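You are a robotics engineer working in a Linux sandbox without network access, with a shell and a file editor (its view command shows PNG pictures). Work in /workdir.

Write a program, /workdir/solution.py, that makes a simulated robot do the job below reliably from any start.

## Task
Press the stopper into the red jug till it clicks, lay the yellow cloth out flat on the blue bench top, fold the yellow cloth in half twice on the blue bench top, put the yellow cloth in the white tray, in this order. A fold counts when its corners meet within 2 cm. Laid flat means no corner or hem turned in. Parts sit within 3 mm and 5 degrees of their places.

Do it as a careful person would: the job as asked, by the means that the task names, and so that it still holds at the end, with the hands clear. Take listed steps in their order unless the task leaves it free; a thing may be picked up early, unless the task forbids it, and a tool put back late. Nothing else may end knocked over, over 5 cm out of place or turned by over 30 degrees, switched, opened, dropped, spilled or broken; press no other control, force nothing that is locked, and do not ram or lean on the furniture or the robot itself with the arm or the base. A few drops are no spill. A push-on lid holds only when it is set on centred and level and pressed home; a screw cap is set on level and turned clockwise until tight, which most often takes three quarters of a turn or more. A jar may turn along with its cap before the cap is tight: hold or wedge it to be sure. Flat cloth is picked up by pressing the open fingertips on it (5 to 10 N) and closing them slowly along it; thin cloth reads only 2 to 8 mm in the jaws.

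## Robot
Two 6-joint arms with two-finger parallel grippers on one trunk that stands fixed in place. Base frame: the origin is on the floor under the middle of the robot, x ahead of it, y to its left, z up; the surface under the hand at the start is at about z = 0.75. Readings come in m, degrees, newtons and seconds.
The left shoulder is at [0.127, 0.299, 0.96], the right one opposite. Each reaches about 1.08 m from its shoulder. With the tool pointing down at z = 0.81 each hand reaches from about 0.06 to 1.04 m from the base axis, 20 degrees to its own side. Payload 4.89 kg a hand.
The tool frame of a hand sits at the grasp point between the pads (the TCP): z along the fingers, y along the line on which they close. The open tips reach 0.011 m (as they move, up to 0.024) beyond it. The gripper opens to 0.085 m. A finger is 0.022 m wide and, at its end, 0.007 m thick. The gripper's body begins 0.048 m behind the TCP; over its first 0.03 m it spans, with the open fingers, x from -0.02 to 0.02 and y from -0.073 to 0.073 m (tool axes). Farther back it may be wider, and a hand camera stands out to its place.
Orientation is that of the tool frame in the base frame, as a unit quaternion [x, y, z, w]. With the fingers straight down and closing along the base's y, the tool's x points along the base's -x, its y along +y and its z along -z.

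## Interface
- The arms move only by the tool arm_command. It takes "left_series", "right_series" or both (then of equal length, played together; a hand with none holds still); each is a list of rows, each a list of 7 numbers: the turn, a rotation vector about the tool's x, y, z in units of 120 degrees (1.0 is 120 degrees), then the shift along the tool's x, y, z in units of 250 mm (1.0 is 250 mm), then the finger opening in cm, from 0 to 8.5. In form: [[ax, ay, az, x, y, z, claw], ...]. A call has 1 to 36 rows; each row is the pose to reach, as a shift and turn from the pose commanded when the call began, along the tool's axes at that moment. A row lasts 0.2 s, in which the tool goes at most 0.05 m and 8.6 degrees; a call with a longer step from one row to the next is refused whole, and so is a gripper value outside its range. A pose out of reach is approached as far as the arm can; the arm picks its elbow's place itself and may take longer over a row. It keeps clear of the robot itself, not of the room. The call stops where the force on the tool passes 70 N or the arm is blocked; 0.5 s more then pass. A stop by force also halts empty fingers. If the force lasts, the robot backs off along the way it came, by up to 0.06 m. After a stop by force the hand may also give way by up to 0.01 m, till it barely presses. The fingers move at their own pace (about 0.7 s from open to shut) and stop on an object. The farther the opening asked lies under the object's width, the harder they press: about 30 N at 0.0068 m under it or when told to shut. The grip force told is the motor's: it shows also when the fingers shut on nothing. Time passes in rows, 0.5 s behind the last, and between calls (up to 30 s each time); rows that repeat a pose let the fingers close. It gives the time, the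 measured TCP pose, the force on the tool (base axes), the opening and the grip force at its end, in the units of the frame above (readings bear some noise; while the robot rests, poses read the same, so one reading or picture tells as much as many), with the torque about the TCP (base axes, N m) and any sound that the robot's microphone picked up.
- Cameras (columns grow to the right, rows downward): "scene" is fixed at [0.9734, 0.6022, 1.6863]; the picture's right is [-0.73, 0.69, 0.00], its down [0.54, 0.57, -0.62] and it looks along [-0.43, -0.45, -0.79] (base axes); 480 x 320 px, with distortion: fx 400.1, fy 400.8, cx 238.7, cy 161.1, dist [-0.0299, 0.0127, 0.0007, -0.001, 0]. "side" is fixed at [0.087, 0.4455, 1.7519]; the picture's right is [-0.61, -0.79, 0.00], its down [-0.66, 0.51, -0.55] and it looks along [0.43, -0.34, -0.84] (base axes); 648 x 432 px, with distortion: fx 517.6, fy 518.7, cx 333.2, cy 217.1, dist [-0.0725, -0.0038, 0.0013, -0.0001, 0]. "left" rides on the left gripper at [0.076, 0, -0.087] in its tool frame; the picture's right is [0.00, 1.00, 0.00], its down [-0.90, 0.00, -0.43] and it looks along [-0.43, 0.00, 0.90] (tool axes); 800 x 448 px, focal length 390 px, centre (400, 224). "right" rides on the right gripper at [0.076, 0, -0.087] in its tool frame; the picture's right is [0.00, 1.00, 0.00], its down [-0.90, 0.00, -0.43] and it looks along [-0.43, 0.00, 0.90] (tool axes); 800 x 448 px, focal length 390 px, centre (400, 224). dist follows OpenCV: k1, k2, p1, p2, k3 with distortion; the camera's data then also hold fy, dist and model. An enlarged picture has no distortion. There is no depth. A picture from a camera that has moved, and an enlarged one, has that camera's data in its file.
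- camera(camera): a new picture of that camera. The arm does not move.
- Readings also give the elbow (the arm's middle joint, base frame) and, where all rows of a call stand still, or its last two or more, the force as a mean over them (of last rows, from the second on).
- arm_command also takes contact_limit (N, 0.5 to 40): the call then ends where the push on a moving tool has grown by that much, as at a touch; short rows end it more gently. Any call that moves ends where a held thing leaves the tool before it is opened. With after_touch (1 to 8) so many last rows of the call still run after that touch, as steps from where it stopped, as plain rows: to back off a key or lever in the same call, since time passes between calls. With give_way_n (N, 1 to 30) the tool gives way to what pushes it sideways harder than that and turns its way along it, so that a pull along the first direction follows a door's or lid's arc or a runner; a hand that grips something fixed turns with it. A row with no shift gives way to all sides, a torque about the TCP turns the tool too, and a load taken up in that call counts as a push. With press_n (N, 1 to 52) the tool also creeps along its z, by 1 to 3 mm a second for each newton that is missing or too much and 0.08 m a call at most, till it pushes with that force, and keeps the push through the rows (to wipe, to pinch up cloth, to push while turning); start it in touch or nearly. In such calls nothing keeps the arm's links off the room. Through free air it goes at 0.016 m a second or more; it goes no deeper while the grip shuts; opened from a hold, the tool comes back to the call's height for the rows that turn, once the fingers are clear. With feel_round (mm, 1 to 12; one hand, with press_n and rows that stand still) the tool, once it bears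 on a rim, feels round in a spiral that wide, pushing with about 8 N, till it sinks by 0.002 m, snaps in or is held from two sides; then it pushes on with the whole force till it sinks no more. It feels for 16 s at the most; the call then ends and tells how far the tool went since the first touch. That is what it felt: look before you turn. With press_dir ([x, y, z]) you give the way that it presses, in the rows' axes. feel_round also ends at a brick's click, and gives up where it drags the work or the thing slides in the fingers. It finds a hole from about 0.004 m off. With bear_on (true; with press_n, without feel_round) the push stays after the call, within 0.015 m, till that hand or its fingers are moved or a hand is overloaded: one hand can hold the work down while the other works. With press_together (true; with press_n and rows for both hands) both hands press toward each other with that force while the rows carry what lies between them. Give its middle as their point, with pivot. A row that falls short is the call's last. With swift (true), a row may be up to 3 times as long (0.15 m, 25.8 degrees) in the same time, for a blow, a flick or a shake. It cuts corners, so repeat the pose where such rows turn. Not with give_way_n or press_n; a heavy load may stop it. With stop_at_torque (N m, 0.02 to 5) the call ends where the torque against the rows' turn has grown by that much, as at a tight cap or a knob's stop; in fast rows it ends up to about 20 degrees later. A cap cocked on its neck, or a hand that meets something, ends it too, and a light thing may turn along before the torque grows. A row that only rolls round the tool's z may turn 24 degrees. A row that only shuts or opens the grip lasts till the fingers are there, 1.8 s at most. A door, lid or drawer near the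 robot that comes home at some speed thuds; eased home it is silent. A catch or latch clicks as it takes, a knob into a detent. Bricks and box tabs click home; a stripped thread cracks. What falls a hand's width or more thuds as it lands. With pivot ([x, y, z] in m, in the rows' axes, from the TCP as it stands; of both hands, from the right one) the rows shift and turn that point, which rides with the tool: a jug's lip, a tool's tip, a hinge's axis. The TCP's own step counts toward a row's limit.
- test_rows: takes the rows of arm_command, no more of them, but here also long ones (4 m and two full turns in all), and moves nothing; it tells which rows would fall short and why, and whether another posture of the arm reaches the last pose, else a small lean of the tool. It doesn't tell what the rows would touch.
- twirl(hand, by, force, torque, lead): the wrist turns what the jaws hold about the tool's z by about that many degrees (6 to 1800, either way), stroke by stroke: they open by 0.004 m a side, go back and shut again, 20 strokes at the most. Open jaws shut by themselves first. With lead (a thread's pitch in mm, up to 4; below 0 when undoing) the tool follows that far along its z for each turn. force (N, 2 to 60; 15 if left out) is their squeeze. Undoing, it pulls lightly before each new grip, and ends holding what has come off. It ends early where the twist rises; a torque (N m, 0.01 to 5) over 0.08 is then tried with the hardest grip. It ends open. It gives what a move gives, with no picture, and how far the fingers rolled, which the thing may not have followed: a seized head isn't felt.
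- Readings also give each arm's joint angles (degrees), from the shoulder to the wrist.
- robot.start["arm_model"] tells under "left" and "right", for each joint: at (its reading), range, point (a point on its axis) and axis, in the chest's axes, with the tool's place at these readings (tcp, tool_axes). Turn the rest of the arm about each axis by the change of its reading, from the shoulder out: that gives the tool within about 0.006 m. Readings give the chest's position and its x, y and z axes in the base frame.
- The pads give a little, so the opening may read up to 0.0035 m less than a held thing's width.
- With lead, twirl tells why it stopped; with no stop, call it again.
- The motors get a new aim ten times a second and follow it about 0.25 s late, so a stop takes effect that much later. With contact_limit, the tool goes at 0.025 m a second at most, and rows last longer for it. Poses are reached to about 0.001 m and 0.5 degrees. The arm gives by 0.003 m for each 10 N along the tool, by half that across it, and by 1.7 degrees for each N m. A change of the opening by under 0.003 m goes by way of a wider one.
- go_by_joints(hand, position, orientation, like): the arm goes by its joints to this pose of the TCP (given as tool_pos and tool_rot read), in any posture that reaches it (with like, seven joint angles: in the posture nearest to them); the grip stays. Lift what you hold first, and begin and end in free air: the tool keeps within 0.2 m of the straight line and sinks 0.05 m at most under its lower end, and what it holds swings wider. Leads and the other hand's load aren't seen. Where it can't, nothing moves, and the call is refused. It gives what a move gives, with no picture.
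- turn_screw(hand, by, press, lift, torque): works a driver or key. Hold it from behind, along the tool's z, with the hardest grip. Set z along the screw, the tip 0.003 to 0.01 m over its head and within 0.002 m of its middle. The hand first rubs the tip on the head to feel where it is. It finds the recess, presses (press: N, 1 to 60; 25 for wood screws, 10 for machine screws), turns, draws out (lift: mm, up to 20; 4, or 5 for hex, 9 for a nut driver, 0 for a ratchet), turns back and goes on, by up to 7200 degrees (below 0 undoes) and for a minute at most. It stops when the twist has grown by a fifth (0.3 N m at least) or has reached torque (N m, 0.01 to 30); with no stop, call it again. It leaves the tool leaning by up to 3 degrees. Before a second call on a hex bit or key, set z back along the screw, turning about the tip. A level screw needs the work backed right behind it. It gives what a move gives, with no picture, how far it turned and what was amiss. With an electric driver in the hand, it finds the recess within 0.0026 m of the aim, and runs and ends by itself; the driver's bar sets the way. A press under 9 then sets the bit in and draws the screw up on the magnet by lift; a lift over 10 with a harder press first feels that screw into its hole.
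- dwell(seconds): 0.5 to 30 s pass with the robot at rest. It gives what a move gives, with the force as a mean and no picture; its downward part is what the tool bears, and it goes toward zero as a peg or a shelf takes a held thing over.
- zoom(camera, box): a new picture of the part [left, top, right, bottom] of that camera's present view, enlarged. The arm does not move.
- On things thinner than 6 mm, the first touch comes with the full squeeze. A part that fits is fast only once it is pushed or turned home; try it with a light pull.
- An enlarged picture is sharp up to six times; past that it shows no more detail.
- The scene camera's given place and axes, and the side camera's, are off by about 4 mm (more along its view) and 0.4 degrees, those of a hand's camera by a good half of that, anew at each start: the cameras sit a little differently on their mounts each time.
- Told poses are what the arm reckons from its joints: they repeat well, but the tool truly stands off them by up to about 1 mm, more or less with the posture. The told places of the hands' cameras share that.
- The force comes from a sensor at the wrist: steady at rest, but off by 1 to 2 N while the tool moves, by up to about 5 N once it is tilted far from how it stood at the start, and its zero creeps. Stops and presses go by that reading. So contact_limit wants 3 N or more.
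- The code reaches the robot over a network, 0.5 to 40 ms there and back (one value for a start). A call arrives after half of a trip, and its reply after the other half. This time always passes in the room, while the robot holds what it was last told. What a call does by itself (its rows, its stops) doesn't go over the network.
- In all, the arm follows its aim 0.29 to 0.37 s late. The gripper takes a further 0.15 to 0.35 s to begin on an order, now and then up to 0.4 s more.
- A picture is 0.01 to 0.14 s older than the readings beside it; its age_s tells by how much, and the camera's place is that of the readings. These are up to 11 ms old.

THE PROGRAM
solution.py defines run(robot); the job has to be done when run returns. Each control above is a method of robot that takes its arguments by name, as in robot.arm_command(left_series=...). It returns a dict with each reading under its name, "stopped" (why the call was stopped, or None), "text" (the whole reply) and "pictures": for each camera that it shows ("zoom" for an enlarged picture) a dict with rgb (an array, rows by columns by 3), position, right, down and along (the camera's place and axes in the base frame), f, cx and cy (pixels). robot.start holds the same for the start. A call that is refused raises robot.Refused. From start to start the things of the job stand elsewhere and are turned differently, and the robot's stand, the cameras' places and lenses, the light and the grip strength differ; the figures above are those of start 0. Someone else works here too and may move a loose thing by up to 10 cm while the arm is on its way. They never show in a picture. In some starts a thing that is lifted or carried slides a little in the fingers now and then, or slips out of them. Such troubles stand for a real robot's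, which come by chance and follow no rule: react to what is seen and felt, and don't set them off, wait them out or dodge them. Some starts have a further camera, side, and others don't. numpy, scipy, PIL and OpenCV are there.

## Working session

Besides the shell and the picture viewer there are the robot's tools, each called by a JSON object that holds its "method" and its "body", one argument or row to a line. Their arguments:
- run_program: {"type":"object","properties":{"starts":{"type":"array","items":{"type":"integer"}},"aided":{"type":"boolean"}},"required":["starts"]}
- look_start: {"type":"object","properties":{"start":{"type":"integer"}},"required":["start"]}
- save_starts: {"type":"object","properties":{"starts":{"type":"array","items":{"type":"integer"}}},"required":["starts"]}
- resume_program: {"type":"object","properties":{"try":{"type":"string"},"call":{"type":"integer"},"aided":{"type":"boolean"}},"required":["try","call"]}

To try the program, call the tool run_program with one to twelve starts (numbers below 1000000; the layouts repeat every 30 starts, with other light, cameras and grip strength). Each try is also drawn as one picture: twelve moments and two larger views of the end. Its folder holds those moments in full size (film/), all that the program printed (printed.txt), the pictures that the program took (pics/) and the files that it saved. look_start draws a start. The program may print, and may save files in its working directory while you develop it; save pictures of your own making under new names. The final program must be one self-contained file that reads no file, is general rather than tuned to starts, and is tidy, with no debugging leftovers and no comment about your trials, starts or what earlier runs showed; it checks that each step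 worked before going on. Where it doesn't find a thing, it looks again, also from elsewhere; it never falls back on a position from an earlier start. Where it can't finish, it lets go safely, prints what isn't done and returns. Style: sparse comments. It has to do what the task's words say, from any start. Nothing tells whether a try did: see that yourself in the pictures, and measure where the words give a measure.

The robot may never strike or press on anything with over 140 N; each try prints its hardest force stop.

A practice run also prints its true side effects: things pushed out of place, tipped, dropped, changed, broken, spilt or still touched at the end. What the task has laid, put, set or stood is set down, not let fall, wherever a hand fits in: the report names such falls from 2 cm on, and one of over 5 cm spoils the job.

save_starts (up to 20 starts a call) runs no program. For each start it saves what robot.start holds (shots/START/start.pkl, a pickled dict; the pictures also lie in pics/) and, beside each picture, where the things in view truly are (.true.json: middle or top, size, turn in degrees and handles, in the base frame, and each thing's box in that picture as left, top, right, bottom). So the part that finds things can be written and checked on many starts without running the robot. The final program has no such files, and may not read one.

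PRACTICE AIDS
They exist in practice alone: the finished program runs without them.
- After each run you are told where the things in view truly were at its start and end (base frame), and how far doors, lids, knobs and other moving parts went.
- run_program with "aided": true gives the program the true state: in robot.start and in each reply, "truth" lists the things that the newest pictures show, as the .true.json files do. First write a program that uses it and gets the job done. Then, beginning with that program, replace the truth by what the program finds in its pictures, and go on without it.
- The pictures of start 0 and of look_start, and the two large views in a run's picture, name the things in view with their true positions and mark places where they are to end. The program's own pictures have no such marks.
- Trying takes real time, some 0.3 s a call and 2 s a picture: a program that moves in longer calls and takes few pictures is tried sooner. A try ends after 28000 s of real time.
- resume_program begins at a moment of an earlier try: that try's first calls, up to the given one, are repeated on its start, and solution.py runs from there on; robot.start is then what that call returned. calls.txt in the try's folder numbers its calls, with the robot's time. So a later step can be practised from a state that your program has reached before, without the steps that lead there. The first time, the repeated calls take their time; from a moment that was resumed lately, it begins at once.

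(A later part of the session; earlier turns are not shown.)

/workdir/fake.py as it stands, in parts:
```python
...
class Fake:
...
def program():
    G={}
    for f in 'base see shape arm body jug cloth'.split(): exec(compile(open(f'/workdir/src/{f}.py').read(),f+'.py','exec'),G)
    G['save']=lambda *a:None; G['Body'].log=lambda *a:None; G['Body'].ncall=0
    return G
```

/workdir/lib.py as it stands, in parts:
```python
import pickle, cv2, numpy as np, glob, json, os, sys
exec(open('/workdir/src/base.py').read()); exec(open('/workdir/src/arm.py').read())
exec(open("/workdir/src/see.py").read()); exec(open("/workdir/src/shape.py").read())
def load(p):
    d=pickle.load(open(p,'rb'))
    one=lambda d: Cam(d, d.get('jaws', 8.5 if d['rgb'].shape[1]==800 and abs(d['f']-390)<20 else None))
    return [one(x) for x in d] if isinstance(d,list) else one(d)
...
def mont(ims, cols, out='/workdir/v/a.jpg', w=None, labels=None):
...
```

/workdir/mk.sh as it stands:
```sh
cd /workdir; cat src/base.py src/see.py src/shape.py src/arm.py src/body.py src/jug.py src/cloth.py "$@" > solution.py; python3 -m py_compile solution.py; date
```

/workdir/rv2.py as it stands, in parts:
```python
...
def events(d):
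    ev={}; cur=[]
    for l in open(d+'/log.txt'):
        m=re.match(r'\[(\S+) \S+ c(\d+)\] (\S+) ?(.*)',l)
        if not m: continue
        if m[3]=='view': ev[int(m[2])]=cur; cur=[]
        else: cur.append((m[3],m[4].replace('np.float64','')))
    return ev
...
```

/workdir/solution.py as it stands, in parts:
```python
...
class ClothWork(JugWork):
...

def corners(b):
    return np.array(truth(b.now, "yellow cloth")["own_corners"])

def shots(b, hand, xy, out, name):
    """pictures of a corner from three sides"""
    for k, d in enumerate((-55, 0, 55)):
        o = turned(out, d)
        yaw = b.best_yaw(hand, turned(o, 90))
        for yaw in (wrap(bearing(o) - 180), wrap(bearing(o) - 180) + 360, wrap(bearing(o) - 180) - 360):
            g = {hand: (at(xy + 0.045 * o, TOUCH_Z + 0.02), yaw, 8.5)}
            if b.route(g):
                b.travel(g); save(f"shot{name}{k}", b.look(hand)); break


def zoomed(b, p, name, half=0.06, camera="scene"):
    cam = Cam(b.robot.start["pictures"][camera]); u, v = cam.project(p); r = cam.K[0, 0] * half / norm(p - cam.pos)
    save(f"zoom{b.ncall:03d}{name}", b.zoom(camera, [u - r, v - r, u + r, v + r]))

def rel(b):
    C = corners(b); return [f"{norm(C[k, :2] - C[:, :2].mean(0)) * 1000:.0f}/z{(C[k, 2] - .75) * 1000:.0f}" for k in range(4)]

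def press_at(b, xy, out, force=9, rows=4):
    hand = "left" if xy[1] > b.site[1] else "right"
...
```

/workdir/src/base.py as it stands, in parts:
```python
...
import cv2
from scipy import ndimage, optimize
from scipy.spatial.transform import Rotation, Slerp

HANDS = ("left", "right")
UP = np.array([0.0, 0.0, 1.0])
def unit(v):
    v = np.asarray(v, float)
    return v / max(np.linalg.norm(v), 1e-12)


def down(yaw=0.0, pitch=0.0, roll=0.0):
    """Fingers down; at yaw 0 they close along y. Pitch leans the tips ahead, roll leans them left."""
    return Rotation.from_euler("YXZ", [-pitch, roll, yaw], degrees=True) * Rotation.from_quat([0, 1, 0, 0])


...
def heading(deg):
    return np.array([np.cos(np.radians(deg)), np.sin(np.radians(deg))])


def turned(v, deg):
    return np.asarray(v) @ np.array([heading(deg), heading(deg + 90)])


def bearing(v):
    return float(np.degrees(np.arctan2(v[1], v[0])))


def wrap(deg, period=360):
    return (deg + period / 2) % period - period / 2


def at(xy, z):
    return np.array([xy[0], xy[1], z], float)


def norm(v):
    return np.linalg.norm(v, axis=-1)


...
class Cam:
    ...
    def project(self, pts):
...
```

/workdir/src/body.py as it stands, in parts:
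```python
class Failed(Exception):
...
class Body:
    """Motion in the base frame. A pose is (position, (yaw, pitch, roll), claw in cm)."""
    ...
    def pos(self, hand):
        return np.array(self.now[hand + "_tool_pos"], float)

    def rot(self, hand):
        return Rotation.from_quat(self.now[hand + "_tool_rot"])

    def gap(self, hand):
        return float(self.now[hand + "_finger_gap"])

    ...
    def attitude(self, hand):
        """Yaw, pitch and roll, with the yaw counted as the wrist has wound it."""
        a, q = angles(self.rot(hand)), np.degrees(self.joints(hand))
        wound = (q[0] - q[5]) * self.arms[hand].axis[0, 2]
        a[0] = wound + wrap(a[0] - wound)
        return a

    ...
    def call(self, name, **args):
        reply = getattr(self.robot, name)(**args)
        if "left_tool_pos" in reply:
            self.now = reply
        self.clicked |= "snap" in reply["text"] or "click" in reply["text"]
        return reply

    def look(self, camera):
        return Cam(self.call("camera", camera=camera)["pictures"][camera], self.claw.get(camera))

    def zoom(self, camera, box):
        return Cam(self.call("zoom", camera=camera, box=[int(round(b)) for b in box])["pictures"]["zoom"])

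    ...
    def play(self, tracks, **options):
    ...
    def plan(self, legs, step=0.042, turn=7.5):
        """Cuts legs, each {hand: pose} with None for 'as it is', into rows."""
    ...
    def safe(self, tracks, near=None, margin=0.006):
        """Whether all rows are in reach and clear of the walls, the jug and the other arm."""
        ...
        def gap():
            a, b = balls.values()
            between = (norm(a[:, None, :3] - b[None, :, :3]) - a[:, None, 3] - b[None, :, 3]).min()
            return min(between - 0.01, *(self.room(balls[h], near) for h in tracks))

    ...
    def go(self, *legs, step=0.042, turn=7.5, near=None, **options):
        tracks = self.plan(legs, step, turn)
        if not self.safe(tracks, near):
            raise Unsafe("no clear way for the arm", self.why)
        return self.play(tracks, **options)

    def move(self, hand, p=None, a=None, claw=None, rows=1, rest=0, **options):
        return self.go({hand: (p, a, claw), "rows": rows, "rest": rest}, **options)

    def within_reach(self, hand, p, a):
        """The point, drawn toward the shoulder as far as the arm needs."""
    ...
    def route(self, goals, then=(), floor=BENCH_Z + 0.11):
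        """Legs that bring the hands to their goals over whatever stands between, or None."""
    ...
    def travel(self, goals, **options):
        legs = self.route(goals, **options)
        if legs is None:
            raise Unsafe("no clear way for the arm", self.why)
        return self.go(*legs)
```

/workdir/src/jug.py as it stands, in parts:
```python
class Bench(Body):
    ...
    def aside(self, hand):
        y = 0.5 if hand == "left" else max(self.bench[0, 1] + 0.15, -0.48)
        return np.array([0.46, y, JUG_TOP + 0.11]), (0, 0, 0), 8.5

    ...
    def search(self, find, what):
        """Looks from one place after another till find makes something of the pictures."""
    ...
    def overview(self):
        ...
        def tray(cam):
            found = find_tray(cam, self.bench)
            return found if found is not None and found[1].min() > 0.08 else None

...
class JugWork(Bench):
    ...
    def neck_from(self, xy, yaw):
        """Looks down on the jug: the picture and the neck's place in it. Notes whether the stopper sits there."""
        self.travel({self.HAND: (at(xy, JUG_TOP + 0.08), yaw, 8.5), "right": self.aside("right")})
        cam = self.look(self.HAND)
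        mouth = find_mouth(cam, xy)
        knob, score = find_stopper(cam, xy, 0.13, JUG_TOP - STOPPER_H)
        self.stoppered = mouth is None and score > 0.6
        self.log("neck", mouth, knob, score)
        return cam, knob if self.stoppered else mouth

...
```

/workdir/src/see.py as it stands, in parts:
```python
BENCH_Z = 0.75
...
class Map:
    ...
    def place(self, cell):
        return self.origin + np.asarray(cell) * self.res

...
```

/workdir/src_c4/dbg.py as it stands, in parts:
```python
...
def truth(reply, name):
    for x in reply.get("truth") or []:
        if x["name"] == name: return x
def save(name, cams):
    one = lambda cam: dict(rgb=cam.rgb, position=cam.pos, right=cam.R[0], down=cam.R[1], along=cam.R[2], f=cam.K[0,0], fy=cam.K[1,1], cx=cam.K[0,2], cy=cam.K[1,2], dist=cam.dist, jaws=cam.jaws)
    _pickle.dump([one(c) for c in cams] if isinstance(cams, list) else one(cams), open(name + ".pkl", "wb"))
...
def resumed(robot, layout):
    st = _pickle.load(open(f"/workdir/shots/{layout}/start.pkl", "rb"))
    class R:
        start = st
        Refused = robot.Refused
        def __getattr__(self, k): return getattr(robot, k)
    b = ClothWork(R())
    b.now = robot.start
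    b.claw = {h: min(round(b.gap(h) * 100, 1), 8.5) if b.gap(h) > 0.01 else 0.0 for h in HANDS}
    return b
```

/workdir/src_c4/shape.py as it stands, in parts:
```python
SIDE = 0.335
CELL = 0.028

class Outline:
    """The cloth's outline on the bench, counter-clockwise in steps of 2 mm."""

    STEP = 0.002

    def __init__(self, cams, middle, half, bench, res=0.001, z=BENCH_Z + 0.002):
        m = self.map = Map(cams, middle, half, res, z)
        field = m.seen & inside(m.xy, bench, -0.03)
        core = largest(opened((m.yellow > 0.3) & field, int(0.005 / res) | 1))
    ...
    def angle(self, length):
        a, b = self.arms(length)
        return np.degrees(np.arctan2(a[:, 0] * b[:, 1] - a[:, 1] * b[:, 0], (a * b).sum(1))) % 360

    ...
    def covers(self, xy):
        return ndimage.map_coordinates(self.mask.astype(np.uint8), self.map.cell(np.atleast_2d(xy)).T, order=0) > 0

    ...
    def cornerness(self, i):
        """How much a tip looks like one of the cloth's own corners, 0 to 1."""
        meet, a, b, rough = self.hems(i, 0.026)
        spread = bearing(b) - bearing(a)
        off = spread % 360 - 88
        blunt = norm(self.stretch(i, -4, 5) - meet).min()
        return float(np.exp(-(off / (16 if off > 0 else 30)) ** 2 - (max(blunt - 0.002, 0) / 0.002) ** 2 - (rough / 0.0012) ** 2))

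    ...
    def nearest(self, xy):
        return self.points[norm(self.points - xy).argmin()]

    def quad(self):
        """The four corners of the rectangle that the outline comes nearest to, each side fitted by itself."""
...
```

```bash
cd /workdir && sed -i 's/mouth is None and score > 0.6/mouth is None and score > 0.8/' src/jug.py && sed -i 's/ or "click" in reply\["text"\]//' src/body.py && cat > src/cloth.py <<'E'


TOUCH_Z = BENCH_Z + 0.025
JAWS = 4.0
WIDE = 8.5
SIGN = {"left": 1, "right": -1}
AHEAD = np.array([1.0, 0.0])


def touch_z(jaws):
    """The height of the tool when fingertips this far apart rest on the bench."""
    return TOUCH_Z - 0.011 * (jaws / 8.5) ** 2


class ClothHands(JugWork):
    """Ways to see, pinch, hang and slide the cloth."""

    def __init__(self, robot):
        super().__init__(robot)
        self.cloth = None

    def choose_site(self):
        self.edge = self.bench[0, 0]
        self.tray_side = self.tray[0][1] + self.tray[1].max()
        self.site = np.array([max(self.edge + 0.045, 0.5) + SIDE / 2, max(self.tray_side + 0.26, -0.02)])

    def view(self, middle, hand="left", half=0.32, z=1.2):
        other = HANDS[hand == "left"]
        p = self.within_reach(hand, at(middle + [-0.29 * (z - BENCH_Z), 0.02 * SIGN[hand]], z), 0)
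        self.travel({hand: (p, (0, 0, 0), 8.5), other: self.aside(other)})
        cams = [self.look(hand)]
        shape = Outline(cams, middle, half, self.bench)
        for pitch in (16, -16):
            if not shape.found or ((shape.points[shape.cut, 0] - p[0] - 0.05) * pitch > 0).any():
                self.move(hand, p + [0.0016 * pitch, 0, 0.0017 * pitch], (0, pitch), rest=1)
                cams.append(self.look(hand))
                shape = Outline(cams, middle, half, self.bench)
        self.log("view", shape.area / SIDE ** 2, shape.found and (shape.whole, shape.middle))
        save(f"view{self.ncall:03d}", cams)
        return shape

    def see_cloth(self):
        def anywhere(cam):
            shape = Outline(cam, self.bench.mean(0), (self.bench[1] - self.bench[0]) / 2, self.bench, 0.002)
            return shape.middle if shape.area > 0.006 else None

        for again in (True, True, False):
            if self.cloth is None:
                self.cloth, self.views = self.search(anywhere, "yellow cloth"), []
            shape = self.view(self.cloth)
            off = norm(shape.middle - self.cloth) if shape.found else 1
            self.cloth = shape.middle if shape.found else None
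            if shape.found and (off < (0.09 if shape.whole else 0.03) or not again):
                return shape
        raise Failed("the yellow cloth was not found")

    def best_yaw(self, hand, axis, turn=0.0):
        """Of the yaws that close the fingers along this axis, the one that suits the wrist now and after the turn."""
        best = -35 * SIGN[hand]
        options = wrap(bearing(axis) - 90, 180) + np.array([-180, 0, 180])
        return min(options, key=lambda y: abs(y + turn - best) + 3 * max(abs(y - best) - 120, 0))

    def closer(self, hand, grip):
        """The grip, set right by a look from just above it; None if the cloth is not there."""
        cam = self.look(hand)
        save(f"hover{self.ncall:03d}{hand}", cam)
        shape = Outline(cam, grip["edge"], 0.08, self.bench, 0.0005)
        if not shape.found or norm(shape.nearest(grip["edge"]) - grip["edge"]) > 0.02:
            self.log("not there", hand)
            return None
        if "hem" in grip:
            tips = [i for i in shape.tips() if norm(shape.points[i] - grip["edge"]) < 0.015]
            if tips:
                new = shape.grip(max(tips, key=shape.cornerness), grip["hem"], True)
                offset = -turned(self.lens_error, self.attitude(hand)[0]) * (hand == self.HAND)
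                if norm(new["xy"] - grip["xy"]) < 0.015:
                    return dict(grip, xy=new["xy"] + offset)
        return grip

    def holding(self, hands):
        return [h for h in hands if self.gap(h) > 0.0009]

    def hover(self, grips, jaws=JAWS):
        return {h: (at(g["xy"], TOUCH_Z + 0.07), g["yaw"], jaws) for h, g in grips.items()}

    def lower(self, grips, jaws=JAWS):
        return [{h: (at(g["xy"], TOUCH_Z + 0.03),) for h, g in grips.items()},
                {"step": 0.012, **{h: (at(g["xy"], touch_z(jaws) + 0.007),) for h, g in grips.items()}}]

    def pinch(self, grips, jaws=JAWS, press=9, least=0.0009):
        """Pinches the cloth up at these places; lets go again unless every hand has it."""
        self.travel(self.hover(grips, jaws))
        fine = {h: self.closer(h, g) for h, g in grips.items()}
        if None in fine.values():
            return False
        grips = fine if self.safe(self.plan(self.lower(fine, jaws))) else grips
        self.go(*self.lower(grips, jaws))
        settle = [{"rows": 4, **{h: () for h in grips}}]
        for claw in np.linspace(jaws, 0, 2 if jaws <= JAWS else 5)[1:]:
            self.go(*settle, {"rows": 2, "ease": True, **{h: (None, None, claw) for h in grips}}, press_n=press)
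            settle = []
        weak = [h for h in grips if self.now[h + "_gripper_force"] < 4 and self.gap(h) < 0.004]
        if weak:
            self.go({h: (None, None, 0.55) for h in weak}, {h: (None, None, 0.0) for h in weak}, press_n=3)
        self.log("pinched", [(self.gap(h), self.now[h + "_gripper_force"]) for h in grips], weak)
        self.go({"step": 0.015, **{h: (self.pos(h) + 0.04 * UP,) for h in grips}})
        self.log("lifted", [(self.gap(h), self.now[h + "_gripper_force"]) for h in grips], self.now["stopped"])
        if all(self.gap(h) > least for h in grips):
            return True
        self.go({"step": 0.015, **{h: (at(g["xy"], TOUCH_Z + 0.005),) for h, g in grips.items()}})
        self.release(grips)
        return False

    def release(self, hands, jaws=JAWS, near=None):
        self.go({h: (None, None, jaws) for h in hands}, near=near)
        self.go({"step": 0.02, **{h: (self.pos(h) + 0.06 * UP,) for h in hands}}, near=near)

    def carry(self, *legs, **options):
        """Goes on to the last leg's end also if the cloth slips from a hand on the way."""
        if self.go(*legs, **options)["stopped"]:
            self.log("stopped", self.now["stopped"])
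            self.go(legs[-1], **options)

    def drape(self, grips, middle, along, way, drop, least=0.0, height=0.004):
        """Legs that hang the cloth between both hands, and a function for those that lay it down along the way."""
        line = grips["left"]["xy"] - grips["right"]["xy"]
        mid, turn = grips["right"]["xy"] + line / 2, wrap(bearing(along) - bearing(line))
        width = max(norm(line) - 0.005, least)
        end = middle + way * (drop / 2 - 0.01)
        hang, top = end - way * (drop + 0.055), TOUCH_Z + drop + 0.028
        final = {h: g["yaw"] + turn + g.get("twist", 0) for h, g in grips.items()}
        pitch = 30 * np.clip((hang[0] + abs(along[0]) * width / 2 + 0.4 * (top - 1.1) - 0.7) / 0.15, 0, 1)
        rise = []
        for t in (0.25, 0.5, 0.75, 1):
            c, half = mid + (hang - mid) * t * t, turned(unit(line), turn * t) * width / 2
            z = TOUCH_Z + 0.04 + (top - TOUCH_Z - 0.04) * min(1, 1.4 * t)
            rise.append({h: (at(c + s * half, z), (grips[h]["yaw"] + (final[h] - grips[h]["yaw"]) * t, pitch * min(1, 1.6 * t)))
                         for h, s in SIGN.items()})

        def lay(width, shift=0.0):
            def both(xy, z, pitch):
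                return {h: (at(xy + along * (s * width / 2 + shift), z), (final[h], pitch)) for h, s in SIGN.items()}

            last = 150 * max(end[0] - 0.84, 0)
            return [both(hang, top, pitch), both(end - 0.015 * way, TOUCH_Z + max(height, 0.025), last),
                    dict(both(end, TOUCH_Z + height, last), step=0.012)]

        return rise, lay, width

    def can_drape(self, grips, rise, legs, jaws=JAWS):
        shut = {h: (None, None, 0.0) for h in grips}
        leave = {h: (legs[-1][h][0] + [0.01, 0, 0.07], None, JAWS) for h in grips}
        return self.route(self.hover(grips, jaws), self.lower(grips, jaws) + [shut] + rise + legs + [leave])

    def stretch(self, widest):
        """Draws the hands apart till the cloth is taut; how far apart they then are."""
        line = self.pos("left") - self.pos("right")
        extra = unit(line) * (widest - norm(line)) / 2
        legs = {h: (self.pos(h) + s * extra,) for h, s in SIGN.items()}
        if len(self.holding(HANDS)) == 2 and self.safe(self.plan([legs])):
            self.go(legs, step=0.005, contact_limit=3)
        self.log("taut", norm(self.pos("left") - self.pos("right")))
        return norm(self.pos("left") - self.pos("right"))

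    def rub(self, strokes, jaws, press=4):
        """Presses the fingertips on the cloth and slides them through these strokes, each a list of {hand: (xy, yaw)}."""
        def pose(step, lift):
            return {h: (at(xy, lift[h] + touch_z(jaws[h])), yaw, jaws[h]) for h, (xy, yaw) in step.items()}

        first, last = strokes[0][0], strokes[-1][-1]
        level = {z: dict.fromkeys(first, z) for z in (0, 0.007, 0.05)}
        sketch = [pose(step, level[0]) for stroke in strokes for step in stroke[::3] + stroke[-1:]]
        legs = self.route(pose(first, level[0.05]), sketch + [pose(last, level[0.05])])
        if legs is None:
            return False
        self.go(*legs)
        self.go(pose(first, level[0.007]), step=0.012)
        self.go({"rows": 4, **{h: () for h in first}}, press_n=press)
        for stroke in strokes:
            for i in range(0, len(stroke), 30):
                lift = {h: self.pos(h)[2] - touch_z(jaws[h]) for h in first}
                self.play(self.plan([pose(step, lift) for step in stroke[i:i + 30]]), press_n=press)
            self.log("rubbed", self.now["stopped"]); self.look("scene")
        self.go({h: (self.pos(h) + 0.05 * UP,) for h in first}, step=0.02)
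        return True

    def slide(self, stations, radius):
        """Slides the cloth under both hands. A station is the point between them and the bearing from right to left."""
        strokes = []
        for (c0, a0), (c1, a1) in zip(stations, stations[1:]):
            n = int(np.ceil(max(abs(a1 - a0) / 4, norm(c1 - c0) / 0.012, 1)))
            path = [(c0 + (c1 - c0) * t, a0 + (a1 - a0) * t) for t in np.linspace(0, 1, n + 1)]
            strokes.append([{h: (c + s * radius * heading(a), a - 90 - 90 * s) for h, s in SIGN.items()} for c, a in path])
        return self.rub(strokes, dict.fromkeys(HANDS, 6.0))
E
cat > src/flat.py <<'E'


class Spreading(ClothHands):
    """Gets the cloth flat: hangs it from its corners till it is roughly open, then tidies it on the bench."""

    def __init__(self, robot):
        super().__init__(robot)
        self.chance = np.random.default_rng(0)
        self.hints, self.trailing = [], None

    def trail(self, shape):
        """Lifts the cloth by one tip and draws it out along the bench."""
        rated = {i: -0.3 for i in np.flatnonzero(shape.angle(0.03) < 178)[::15]}
        rated.update({i: shape.cornerness(i) for i in shape.tips()})
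        order = sorted(rated, key=lambda i: rated[i] + self.chance.uniform(0, 0.2), reverse=True)
        for i, hand in ((i, h) for i in order for h in HANDS):
            inward, side = shape.inward(i), SIGN[hand]
            grip = dict(edge=shape.points[i], xy=shape.points[i] + 0.033 * inward, yaw=self.best_yaw(hand, inward))
            end = self.within_reach(hand, at(self.site + [-0.02, -0.13 * side], TOUCH_Z + 0.06), 0)
            start = self.within_reach(hand, at(end[:2] + [0, 0.45 if hand == "left" else -0.3], 1.19), 0)
            legs = [{hand: (self.within_reach(hand, at(grip["xy"], 1.1), grip["yaw"]),)}, {hand: (start, 0)},
                    {hand: (at(end, TOUCH_Z + 0.006),), "step": 0.03}]
            other = HANDS[hand == "left"]
            way = self.route({other: self.aside(other), **self.hover({hand: grip})}, self.lower({hand: grip}) + legs)
            if way:
                break
        else:
            return False
        self.log("trail", hand, grip["xy"], rated[i])
        self.go(*way)
        if not self.pinch({hand: grip}):
            return False
        self.carry(*legs)
        self.release([hand])
        self.hints, self.trailing, self.cloth = [(end[:2], rated[i])], np.array([0.0, side]), self.site
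        return True

    def pairs(self, shape, doubt):
        """Pairs of outline points, the likeliest neighbouring corners first."""
        tips = shape.tips()
        rated = {i: -0.1 for i in np.flatnonzero(shape.angle(0.03) < 178)[::12] if not shape.cut[i]}
        rated.update({i: shape.cornerness(i) for i in tips})
        if len(tips):
            for xy, sure in self.hints:
                i = min(tips, key=lambda i: norm(shape.points[i] - xy))
                if norm(shape.points[i] - xy) < 0.06:
                    rated[i] = 0.7 * max(rated[i], sure)
            if self.trailing is not None:
                i = max(tips, key=lambda i: shape.points[i] @ self.trailing)
                rated[i] = max(rated[i], 0.7)
        pairs = []
        luck = {i: self.chance.uniform(0, doubt) for i in rated}
        for i, j in ((i, j) for i in rated for j in rated if i < j):
            d = norm(shape.points[i] - shape.points[j])
            fresh = 0 if self.trailing is None else ((shape.points[i] + shape.points[j]) / 2 - shape.middle) @ self.trailing
            if 0.15 < d < 0.48:
                fit = 4 * max(SIDE - 0.02 - d, 0) + min(30 * max(d - SIDE - 0.02, 0), 1.5)
                pairs.append((rated[i] + rated[j] + rated[i] * rated[j] - fit + luck[i] + luck[j]
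                              + fresh * (8 if shape.area > 0.7 * SIDE ** 2 else 2), i, j))
        return [(i, j, rated[i], rated[j]) if shape.points[i, 1] > shape.points[j, 1] else (j, i, rated[j], rated[i])
                for _, i, j in sorted(pairs, reverse=True)]

    def spread(self, shape, doubt):
        """Hangs the cloth from two corners and lays it down so that the held hem is not turned over."""
        for i, j, *sure in self.pairs(shape, doubt)[:30]:
            line = unit(shape.points[i] - shape.points[j])
            grips = {"left": shape.grip(i, -line), "right": shape.grip(j, line)}
            turn = wrap(90 - bearing(grips["left"]["xy"] - grips["right"]["xy"]))
            lies = 0
            for h, g in grips.items():
                g["twist"] = wrap(-turn - bearing(g["axis"]), 180) * (1 if "hem" in g else 0.5)
                g["yaw"] = self.best_yaw(h, g["axis"], turn + g["twist"])
                lies += turned(g["axis"], turn)[0] * (2 if "hem" in g else 1)
            way = -AHEAD if lies > 0 else AHEAD
            rise, lay, width = self.drape(grips, self.site + 0.025 * way, heading(90), way, SIDE - CELL, 0.24, 0.03)
            if self.can_drape(grips, rise, lay(width)):
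                break
        else:
            return False
        self.log("spread", way, shape.points[i], shape.points[j], np.round(sure, 2), ["hem" in g for g in grips.values()])
        if not self.pinch(grips):
            return False
        self.carry(*rise)
        taut = self.stretch(0.44) - 0.008
        legs = lay(taut, max(0, self.tray_side + 0.08 + taut / 2 - self.site[1]))
        self.carry(*(legs if self.safe(self.plan(legs)) else lay(width)), step=0.03)
        self.hints = [(self.pos(h)[:2] + 0.03 * way, c) for h, c in zip(HANDS, sure)]
        self.trailing, self.cloth = -way, self.site
        self.log("laid", [(self.gap(h), self.now[h + "_gripper_force"]) for h in grips])
        self.release(HANDS)
        return True

    def smooth(self, shape, way, length=0.065):
        """Presses on the two corners that lie this way and slides the cloth along, which draws out what is tucked under behind."""
        side = max(shape.sides(), key=lambda s: s.out @ way)
        along = turned(side.out, 90) * np.sign(side.out[0])
        middle = side.middle - 0.045 * side.out
        radius = min(shape.reach(middle, along), shape.reach(middle, -along)) - 0.03
        self.log("smooth", side.out, radius)
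        return radius > 0.07 and self.slide([(middle, bearing(along)), (middle + length * side.out, bearing(along))], radius)

    def swivel(self, shape, turn, goal):
        """Turns the cloth on the bench and brings its middle to the goal."""
        middle = shape.quad().mean(0)
        for line in 90 - turn / 2 + np.array([0, 15, -15]):
            radius = min(shape.reach(middle, heading(line)), shape.reach(middle, -heading(line)), 0.18) - 0.035
            if radius > 0.07 and self.slide([(middle, line), (goal, line + turn)], radius):
                self.cloth = goal
                return True
        return False

    def comb(self, shape, side, over=0.1):
        """Slides this side out over the bench's front edge and back, so that what is tucked under it falls open."""
        along = turned(side.out, -90)
        middle, line = side.middle - (over + 0.05) * side.out, bearing(along)
        middle = middle + along * (shape.reach(middle, along) - shape.reach(middle, -along)) / 2
        radius = min(shape.reach(middle, along) - 0.035, 0.13)
        ready = np.array([self.edge + over + 0.09, self.site[1]])
        stations = [(middle, line), (ready, 90), (ready - [0.14, 0], 90), (ready + [0.035, 0], 90)]
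        self.log("comb", side.out, radius)
        if radius > 0.07 and self.slide(stations, radius):
            self.cloth = ready + [0.035, 0]
            return True
        return False

    def sweep(self, shape, corner, outward):
        """One hand holds the cloth down while the other strokes out over this place."""
        hand = HANDS[bool(outward[1] < 0)]
        other = HANDS[hand == "left"]
        for bend in (0, 25, -25):
            hold = corner - 0.1 * outward - 0.13 * turned(outward, bend)
            line = bearing((corner - hold) * SIGN[hand])
            yaw = {h: line - 90 - 90 * s for h, s in SIGN.items()}
            stroke = [{hand: (corner + d * outward, yaw[hand]), other: (hold, yaw[other])} for d in np.arange(-0.085, 0.02, 0.008)]
            self.log("sweep", corner, bend)
            if self.rub([stroke], {hand: 1.0, other: 5.0}, 3):
                return True
        return False

    def is_flat(self, shape):
        sides = shape.sides()
        self.log("flat?", *(f"{bearing(s.out):.0f}:{s.length * 1000:.0f}/{s.ragged * 1000:.0f}/{s.missing * 1000:.0f}" for s in sides))
        return shape.whole and all(s.length > SIDE - 0.015 and s.ragged < 0.008 and s.missing < 0.008 for s in sides)

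    def tidy(self, shape):
        """Works on the worst side, one after another; the cloth's outline once it is flat, else None."""
        wound, combed, swept = 0.0, [], []
        if self.trailing is not None and self.trailing[0] and self.smooth(shape, self.trailing):
            shape = self.see_cloth()
        for _ in range(12):
            if self.is_flat(shape):
                return shape
            if shape.area < 0.6 * SIDE ** 2:
                return None
            sides = shape.sides()

            def times(done, out):
                return sum(abs(wrap(bearing(out) - wound - d)) < 40 for d in done)

            def worth(k):
                s = sides[k]
                flaw = max(s.ragged, s.missing, sides[(k + 1) % 4].missing) + 0.5 * max(SIDE - 0.008 - sides[k - 1].length, 0)
                return flaw * 0.3 ** times(combed, s.out) * (1 - 0.001 * abs(wrap(180 - bearing(s.out))))

            bad = [(s.start, unit(s.out + sides[k - 1].out)) for k, s in enumerate(sides)
                   if s.missing > 0.008 and times(combed, s.out) + times(combed, sides[k - 1].out)]
            bad = [(corner, out) for corner, out in bad if not times(swept, out)]
            side = sides[max(range(4), key=worth)]
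            turn = wrap(180 - bearing(side.out))
            if bad:
                swept.append(bearing(bad[0][1]) - wound)
                self.sweep(shape, *bad[0])
            elif times(combed, side.out) > 1:
                return None
            elif abs(turn) > 40:
                self.log("swivel", turn)
                turn = np.clip(turn, -90, 90)
                wound += turn * self.swivel(shape, turn, np.array([max(self.edge + 0.21, 0.6), self.site[1]]))
            else:
                combed.append(bearing(side.out) - wound)
                wound += turn * self.comb(shape, side)
            self.hints, self.trailing = [], None
            shape = self.see_cloth()
        return None

    def lay_flat(self, tries=25):
        best, doubt = 0, 0.1
        for _ in range(tries):
            try:
                shape = self.see_cloth()
                if shape.area > 0.68 * SIDE ** 2:
                    shape = self.tidy(shape)
                    if shape:
                        return shape
                    shape, best = self.see_cloth(), 0
                doubt = 0.1 if shape.area > best + 0.05 * SIDE ** 2 else min(doubt + 0.2, 0.9)
                best = max(0.95 * best, shape.area)
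                heaped = shape.area < 0.4 * SIDE ** 2 and (self.trailing is None or doubt > 0.6 and self.trailing[0])
                if heaped and self.trail(shape) or self.spread(shape, doubt):
                    continue
                self.log("no spread")
                if shape.area < 0.5 * SIDE ** 2 and doubt > 0.4:
                    self.trail(self.see_cloth())
            except Unsafe as e:
                self.log("UNSAFE", e)
                self.let_go()
        raise Failed("the cloth could not be laid flat")

    def let_go(self):
        """Lowers what the hands hold onto the bench and draws them back."""
        hands = [h for h in self.holding(HANDS) if self.claw[h] < 1]
        if hands:
            self.play(self.plan([{h: (at(self.pos(h), TOUCH_Z + 0.02), self.attitude(h)[0]) for h in hands}], 0.03), contact_limit=10)
        self.play(self.plan([{h: (None, None, max(self.claw[h], JAWS)) for h in HANDS},
                             {h: (at(self.pos(h), max(self.pos(h)[2], TOUCH_Z + 0.08)),) for h in HANDS}], 0.03))
E
cat > src/fold.py <<'E'


class Folding(Spreading):
    def fold(self, shape, second, goals=None, jaws=None, inset=0.016):
        """Pinches both ends of the middle line, lifts till the halves hang together and lays them down."""
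        jaws = jaws or (WIDE if second else JAWS)
        sides = shape.sides()
        k = min((0, 1), key=lambda k: -sides[k].length if second else abs(sides[k].out[0]))
        ends = dict(zip(HANDS, sorted([sides[k].middle, sides[k + 2].middle], key=lambda p: -p[1])))
        line = unit(ends["left"] - ends["right"])
        grips = {}
        for h, s in SIGN.items():
            edge = shape.nearest(ends[h])
            grips[h] = dict(edge=edge, xy=ends[h] + line * ((edge - ends[h]) @ line - s * inset), yaw=bearing(line) - 90 - 90 * s)
        for goal, side in ((g, s) for g in goals or ((90, 60, 120) if second else (25, 155, 45, 135)) for s in (90, -90)):
            along = heading(goal)
            way = turned(along, side)
            rise, lay, width = self.drape(grips, self.site, along, way, SIDE / 2)
            if self.can_drape(grips, rise, lay(width), jaws):
                break
        else:
            self.log("no fold", self.why)
            return False
        self.log("fold", second, goal, way, ends, inset, jaws)
        if not self.pinch(grips, jaws):
            return False
        self.carry(*rise, step=0.03)
        self.snap("hang")
        self.carry(*lay(width), step=0.025)
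        self.release(HANDS)
        self.cloth, self.spine = self.site, way
        return True
E
python3 - <<'E'
s=open('/workdir/src/shape.py').read()
s=s.replace('''class Outline:''','''Side = namedtuple("Side", "start middle out length ragged missing")


class Outline:''')
s+='''
    def sides(self):
        """For each side of the quad: how far the outline strays from it, and how far it keeps from its first corner."""
        q, sides = self.quad(), []
        for a, b in zip(q, np.roll(q, -1, 0)):
            gaps = [norm(self.points - a - (b - a) * t).min() for t in np.linspace(0, 1, 21)]
            sides.append(Side(a, (a + b) / 2, turned(unit(b - a), -90), norm(b - a), max(gaps[2:-2]), gaps[0]))
        return sides

    def reach(self, xy, way):
        """How far the cloth goes on from this point."""
        run = np.arange(0, 0.4, self.STEP)
        return run[self.covers(xy + run[:, None] * way).argmin()]
'''
open('/workdir/src/shape.py','w').write(s)
s=open('/workdir/src/base.py').read()
open('/workdir/src/base.py','w').write("from collections import namedtuple\n\n"+s.replace("from scipy import ndimage, optimize","from scipy import ndimage").replace("Rotation, Slerp","Rotation"))
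s=open('/workdir/src/dbg.py').read()
s=s.replace("b = ClothWork(R())","b = Job(R())")
s+='''
def corners(b):
    t = truth(b.now, "yellow cloth")
    return np.array(t["own_corners"]) if t else np.zeros((4, 3))
def _snap(b, name, half=0.2):
    p = (b.pos("left") + b.pos("right")) / 2 - 0.07 * UP if norm(b.pos("left") - b.pos("right")) < 0.4 else min((b.pos(h) for h in HANDS), key=lambda p: p[2]) - 0.05 * UP
    cam = Cam(b.robot.start["pictures"]["scene"]); u, v = cam.project(p); r = cam.K[0, 0] * half / norm(p - cam.pos)
    box = [max(u - r, 0), max(v - r * .8, 0), min(u + r, cam.w), min(v + r * .8, cam.h)]
    if box[2] - box[0] > 20 and box[3] - box[1] > 20: save(f"zoom{b.ncall:03d}{name}", b.zoom("scene", box))
    b.log(name, corners(b).ravel(), [b.pos(h) for h in HANDS], [b.gap(h) for h in HANDS])
Body.snap = _snap
def setup(robot, layout, jug):
    b = resumed(robot, layout)
    T = {}
    import glob
    for f in glob.glob(f'/workdir/shots/{layout}/pics/*.true.json'):
        for t in _json.load(open(f))['things']: T[t['name']] = t
    c = np.array(T['blue bench top']['top'][:2]); b.bench = np.array([c - [.345, .605], c + [.345, .605]])
    b.tray = (c + [-.13, -.32], np.array([.115, .115]), 0.0, True); b.jug = np.array(jug); b.stoppered = True
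    b.choose_site(); b.cloth = b.site
    return b
'''
open('/workdir/src/dbg.py','w').write(s)
open('/workdir/mk.sh','w').write('cd /workdir; cat src/base.py src/see.py src/shape.py src/arm.py src/body.py src/jug.py src/cloth.py src/flat.py src/fold.py "$@" > solution.py; python3 -m py_compile solution.py; date\n')
s=open('/workdir/fake.py').read()
s=s.replace("jug cloth'","jug cloth flat fold'").replace("G['Body'].ncall=0","G['Body'].ncall=0; G['Body'].snap=lambda *a:None")
open('/workdir/fake.py','w').write(s)
E
echo '

Job = Folding' >> src/fold.py
cat > t3.py <<'E'
from fake import *
import traceback
G=program(); rng=np.random.default_rng(0)
LOG=[]
G['Body'].log=lambda s,*a: LOG.append(a) if a[0] in('fold','no fold') else None
for n in eval(sys.argv[1]):
    r=Fake(n); b=G['Job'](r); LOG.clear(); out={}
    try:
        b.overview(); b.jug=np.array([b.bench[0, 0] + 0.065, b.bench[1, 1] - 0.07]); b.handle=None
        b.choose_site()
        out['trail']=b.trail(b.see_cloth())
        sq=np.array([[-1,-1],[1,-1],[1,1],[-1,1]])*0.1675
        def put(c,a,sc=1): r.cloth=c+turned(sq*sc,a); b.cloth=c; return b.see_cloth()
        out['spread']=b.spread(put(b.site,rng.uniform(-90,90),[0.8,1]),0.1)
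        out['smooth']=[b.smooth(put(b.site+[0.02*w,0],5),np.array([-w,0])) for w in (1,-1)]
        g=np.array([max(b.edge+0.21,0.6),b.site[1]])
        out['swivel']=[b.swivel(put(b.site,0),t,g) for t in (90,-90)]
        o=[]
        for a in (0,38,-38):
            sh=put(b.site,a); o.append(b.comb(sh,min(sh.sides(),key=lambda s:s.out[0])))
        out['comb']=o; o=[]
        for k in range(4):
            sh=put(np.array([b.edge+0.24,b.site[1]]),0); S=sh.sides(); o.append(b.sweep(sh,S[k].start,unit(S[k].out+S[k-1].out)))
        out['sweep']=o
        out['f1']=[b.fold(put(b.site,3),False,g) for g in ((25,),(90,),(0,),(180,))]
        out['f2']=[b.fold(put(b.site,a,[1,.49]),True) for a in (25,91,89,80,100)]
        print(n,{k:np.array(v,int).tolist() for k,v in out.items()},round(r.st['time']))
    except Exception as e: print(n,out,repr(e).replace('np.float64',''),[f.name+str(f.lineno) for f in traceback.extract_tb(e.__traceback__)][1:])
E
OMP_NUM_THREADS=1 python3 t3.py 1,10,0 & OMP_NUM_THREADS=1 python3 t3.py 8,24,3; wait
```

```text
1 {'trail': 1, 'spread': 1, 'smooth': [1, 1], 'swivel': [1, 1], 'comb': [1, 1, 1], 'sweep': [1, 1, 1, 1], 'f1': [1, 1, 1, 0], 'f2': [1, 0, 0, 0, 0]} 335
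10 {'trail': 1, 'spread': 1, 'smooth': [1, 1], 'swivel': [1, 1], 'comb': [1, 1, 1], 'sweep': [1, 1, 1, 1], 'f1': [1, 1, 0, 1], 'f2': [1, 0, 0, 0, 0]} 335
0 {'trail': 1, 'spread': 1, 'smooth': [1, 1], 'swivel': [1, 1], 'comb': [1, 1, 1], 'sweep': [1, 1, 1, 1], 'f1': [1, 1, 1, 0], 'f2': [1, 0, 0, 0, 0]} 333
8 {'trail': 1, 'spread': 1, 'smooth': [1, 0], 'swivel': [1, 1], 'comb': [1, 1, 1], 'sweep': [1, 1, 0, 1], 'f1': [1, 1, 1, 0], 'f2': [1, 0, 0, 0, 0]} 306
24 {'trail': 1, 'spread': 1, 'smooth': [1, 1], 'swivel': [1, 1], 'comb': [1, 1, 1], 'sweep': [1, 1, 0, 0], 'f1': [0, 1, 0, 0], 'f2': [1, 0, 0, 0, 0]} 260
3 {'trail': 1, 'spread': 1, 'smooth': [1, 1], 'swivel': [1, 1], 'comb': [1, 1, 1], 'sweep': [1, 1, 1, 1], 'f1': [1, 1, 0, 0], 'f2': [1, 0, 0, 0, 0]} 310
```

```bash
cd /workdir && cat > src/e4.py <<'E'

@guarded
def run(robot):
    b = setup(robot, 9, (0.396, 0.518))
    shape = b.tidy(b.see_cloth())
    b.log("tidy", shape is not None, corners(b).ravel())
    if shape:
        b.fold(shape, False)
        shape = b.see_cloth(); b.is_flat(shape); b.log(corners(b).ravel())
        b.fold(shape, True)
        shape = b.see_cloth(); b.is_flat(shape); b.log(corners(b).ravel())
E
sh mk.sh src/dbg.py src/e4.py
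```

```text
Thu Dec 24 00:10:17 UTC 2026
```

{"method": "resume_program", "body": {
  "try": "018_start9",
  "call": 125,
  "aided": true
}}

```text
start 9: the program ran to its end; ended at 304 s after 32 calls; force stops 0; side effects: none; picture: runs/027_start9/film.png
truly, at the start (base frame, m): small red jug middle [0.456, 0.155, 0.842], turned -58.0 degrees; small black stopper middle [0.515, 0.283, 0.77], turned 6.0 degrees; yellow cloth middle [0.713, 0.253, 0.769], its own corners [[0.621, 0.269, 0.775], [0.671, 0.15, 0.77], [0.719, 0.153, 0.751], [0.721, 0.376, 0.751]], 27% lying open; blue bench top top [0.675, -0.02, 0.75], turned -90.0 degrees; tray top [0.545, -0.34, 0.754], turned -90.0 degrees; white tray middle [0.545, -0.34, 0.766], turned -90.0 degrees
truly, at the end (base frame, m): small red jug middle [0.39, 0.528, 0.842], turned -58.0 degrees; small black stopper middle [0.396, 0.518, 0.931], turned 4.0 degrees; yellow cloth middle [0.575, 0.047, 0.764], its own corners [[0.637, -0.112, 0.751], [0.543, 0.056, 0.753], [0.424, 0.038, 0.751], [0.689, 0.155, 0.751]], 41% lying open; blue bench top top [0.675, -0.02, 0.75], turned -90.0 degrees; tray top [0.545, -0.34, 0.754], turned -90.0 degrees; white tray middle [0.545, -0.34, 0.766], turned -90.0 degrees
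```

```bash
cd /workdir && cut -c1-220 runs/027_start9/log.txt | sed 's/np.float64//g' | grep -v camera; ls runs/027_start9/pics | grep png | tr '\n' ' '; python3 - <<'E'
from lib import *
fs=sorted(glob.glob('runs/027_start9/pics/*scene.png'))
mont([cv2.imread(f)[:,:,::-1] for f in fs[-9:]],3,w=480,labels=[os.path.basename(f) for f in fs[-9:]])
E
```

```text
      c1 t243.6 {} l:5 p[0.5366 0.0545 1.2002] a[ 0. -0.  0.] f[ 0.2  0.3 -1. ] g0.0853 0.1 r:5 p[ 0.4598 -0.4751  1.06  ] a[ 0.  0. -0.] f[-0.3  0.3  0.4] g0.0853 0.1 
      c3 t245.2 {} l:4 p[0.5115 0.0552 1.1727] a[ -0. -16.   0.] f[ 0.5  0.6 -0.6] g0.0853 0.1 
[245.2 7s c4] view 0.9883270216083758 (True, array([0.5889, 0.002 ]))
[245.2 7s c4] flat? -180:337/2/3 -88:333/14/4 0:333/16/39 92:336/3/5
[245.2 7s c4] swivel -92.31897899780921
      c5 t250.2 {} l:20 p[0.4879 0.1025 0.8198] a[-45.  -0.   0.] f[-0.1  0.4 -1.1] g0.0603 0.2 r:20 p[ 0.6945 -0.1024  0.8208] a[135.   0.   0.] f[ 0.  -0.1  0.2] g0.0603 0.0 
      c6 t251.7 {} l:4 p[0.489  0.1023 0.7765] a[-45.   0.   0.] f[ 0.1  0.4 -0.8] g0.0603 0.0 r:4 p[ 0.6933 -0.1039  0.7758] a[135.  -0.  -0.] f[-0.2 -0.1  0.7] g0.0603 0.0 
      c7 t253.2 {'press_n': 4} l:4 p[0.489  0.1022 0.7703] a[-45.   0.   0.] f[ 0.3 -0.2  0.6] g0.0603 0.7 r:4 p[ 0.6935 -0.1033  0.7706] a[135.  -0.  -0.] f[0.5 0.  0.4] g0.0603 0.0 
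      c8 t258.6 {'press_n': 4} l:24 p[0.7027 0.1377 0.7703] a[-135.   -0.    0.] f[-0.5  1.3  3.6] g0.0603 0.4 r:24 p[ 0.4971 -0.0679  0.7693] a[45.  0. -0.] f[ 0.7 -0.3  3.1] g0.0603 0.4 
[258.6 44s c8] rubbed None
      c10 t259.9 {} l:3 p[0.7023 0.1377 0.8178] a[-135.   -0.    0.] f[ 0.2  0.2 -0.9] g0.0603 0.0 r:3 p[ 0.4969 -0.0678  0.8176] a[45.  0. -0.] f[-0.2  0.  -0.2] g0.0603 0.1 
      c11 t265.1 {} l:22 p[0.4695 0.056  1.2003] a[ 0.  0. -0.] f[ 0.2  0.1 -1.1] g0.0853 0.1 r:22 p[ 0.4607 -0.475   1.0602] a[-0. -0.  0.] f[-0.1  0.2  0.5] g0.0853 0.1 
[265.1 55s c12] view 0.9806371129427488 (True, array([0.6061, 0.0378]))
[265.1 55s c12] flat? -177:330/15/4 -88:338/18/41 3:330/7/5 92:337/1/5
[265.1 55s c12] comb [-0.9986 -0.0527] 0.13
      c13 t269.0 {} l:15 p[0.5784 0.164  0.8197] a[-87.   0.  -0.] f[-0.1  0.1 -0.9] g0.0603 0.1 r:15 p[ 0.5915 -0.0944  0.82  ] a[93.  0.  0.] f[-0.7  0.1  0.2] g0.0603 0.0 
      c14 t270.7 {} l:4 p[0.5784 0.1646 0.7766] a[-87.   0.   0.] f[ 0.   0.3 -0.7] g0.0603 0.0 r:4 p[ 0.5918 -0.0953  0.7771] a[93. -0. -0.] f[-0.6 -0.2  0.3] g0.0603 0.0 
      c15 t272.1 {'press_n': 4} l:4 p[0.5784 0.1645 0.7703] a[-87.   0.   0.] f[ 0.4 -0.1  0.6] g0.0603 0.6 r:4 p[ 0.5919 -0.0953  0.7709] a[93. -0. -0.] f[-0.3  0.   0.5] g0.0603 0.1 
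      c16 t274.2 {'press_n': 4} l:7 p[0.5208 0.1657 0.7701] a[-90.   0.  -0.] f[1.3 0.2 3.6] g0.0608 1.0 r:7 p[ 0.5206 -0.0949  0.769 ] a[90.  1. -0.] f[1.  0.1 4.6] g0.0608 0.7 
[274.2 73s c16] rubbed None
      c18 t277.5 {'press_n': 4} l:13 p[0.3794 0.1649 0.7701] a[-90.   0.   0.] f[1.3 0.4 2.1] g0.0603 0.2 r:13 p[ 0.3797 -0.0945  0.7693] a[90. -0.  0.] f[0.6 0.  4.8] g0.0603 1.1 
[277.5 87s c18] rubbed None
      c20 t281.4 {'press_n': 4} l:16 p[0.5543 0.1652 0.7699] a[-90.  -0.  -0.] f[-1.4  0.8  4.2] g0.0608 1.1 r:16 p[ 0.5547 -0.0953  0.7692] a[90. -0.  0.] f[-1.2  0.   3.2] g0.0603 0.4 
[281.4 101s c20] rubbed None
      c22 t282.6 {} l:3 p[0.5546 0.165  0.8185] a[-90.  -0.  -0.] f[ 0.6  0.1 -1.2] g0.0603 0.0 r:3 p[ 0.5546 -0.0953  0.8186] a[90. -0.  0.] f[-0.1  0.4  0.3] g0.0603 0.0 
      c23 t286.6 {} l:16 p[0.425  0.0529 1.1996] a[-0. -0.  0.] f[-0.1 -0.2 -1.1] g0.0853 0.0 r:16 p[ 0.4616 -0.4747  1.0604] a[ 0. -0. -0.] f[-0.3 -0.1 -0.1] g0.0853 0.1 
[286.6 110s c24] view 0.9984317219870793 (True, array([0.5714, 0.0345]))
[286.6 110s c24] flat? -90:335/2/8 1:333/6/5 90:337/2/6 -179:333/5/5
[286.6 110s c24] sweep [ 0.4061 -0.131 ] 0
      c25 t291.5 {} l:20 p[0.5683 0.0346 0.822 ] a[-134.    0.   -0.] f[ 0.1  0.1 -1.2] g0.0504 0.1 r:20 p[ 0.468  -0.071   0.8236] a[45.  0.  0.] f[-0.2  0.   0.4] g0.0104 0.1 
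      c26 t293.0 {} l:4 p[0.5677 0.0329 0.7773] a[-134.   -0.    0.] f[ 0.7  0.5 -0.9] g0.0504 0.1 r:4 p[ 0.4657 -0.0706  0.7823] a[46.  0.  0.] f[-0.2  0.2  0.8] g0.0104 0.0 
      c27 t294.4 {'press_n': 3} l:4 p[0.5681 0.0327 0.7726] a[-134.   -0.    0.] f[0.  0.6 0.2] g0.0504 0.3 r:4 p[ 0.4658 -0.0708  0.7794] a[46.  0.  0.] f[-0.3 -0.1  0.1] g0.0104 0.1 
      c28 t297.9 {'press_n': 3} l:14 p[0.5636 0.0304 0.7723] a[-134.   -0.   -0.] f[-7.3 -7.7  3. ] g0.0504 0.2 r:14 p[ 0.3954 -0.1427  0.7749] a[46.  1.  0.] f[8.8 9.1 2.5] g0.0099 0.1 
[297.9 136s c28] rubbed None
      c30 t299.2 {} l:3 p[0.5636 0.0297 0.8198] a[-134.   -0.   -0.] f[-7.4 -7.3 -1.4] g0.05 0.0 r:3 p[ 0.3949 -0.1422  0.8246] a[46.  0.  0.] f[ 7.2  7.8 -0.3] g0.0104 0.0 
      c31 t304.1 {} l:21 p[0.4407 0.056  1.2003] a[-0.  0.  0.] f[ 0.3  0.5 -0.6] g0.0848 0.1 r:21 p[ 0.4616 -0.4744  1.0618] a[ 0. -1. -1.] f[0.1 0.2 0. ] g0.0853 0.2 
[304.1 152s c32] view 0.40957006014702596 (True, array([0.5887, 0.0464]))
[304.1 152s c32] flat? -134:327/23/6 -10:297/21/38 86:152/8/20 120:158/7/11
[304.1 152s c32] tidy False [ 0.637 -0.112  0.751  0.543  0.056  0.753  0.424  0.038  0.751  0.689  0.155  0.751]
154_left.png 156_left.png 158_left.png 164_scene.png 167_left.png 173_scene.png 175_scene.png 177_scene.png 180_left.png 186_scene.png 189_left.png 
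```

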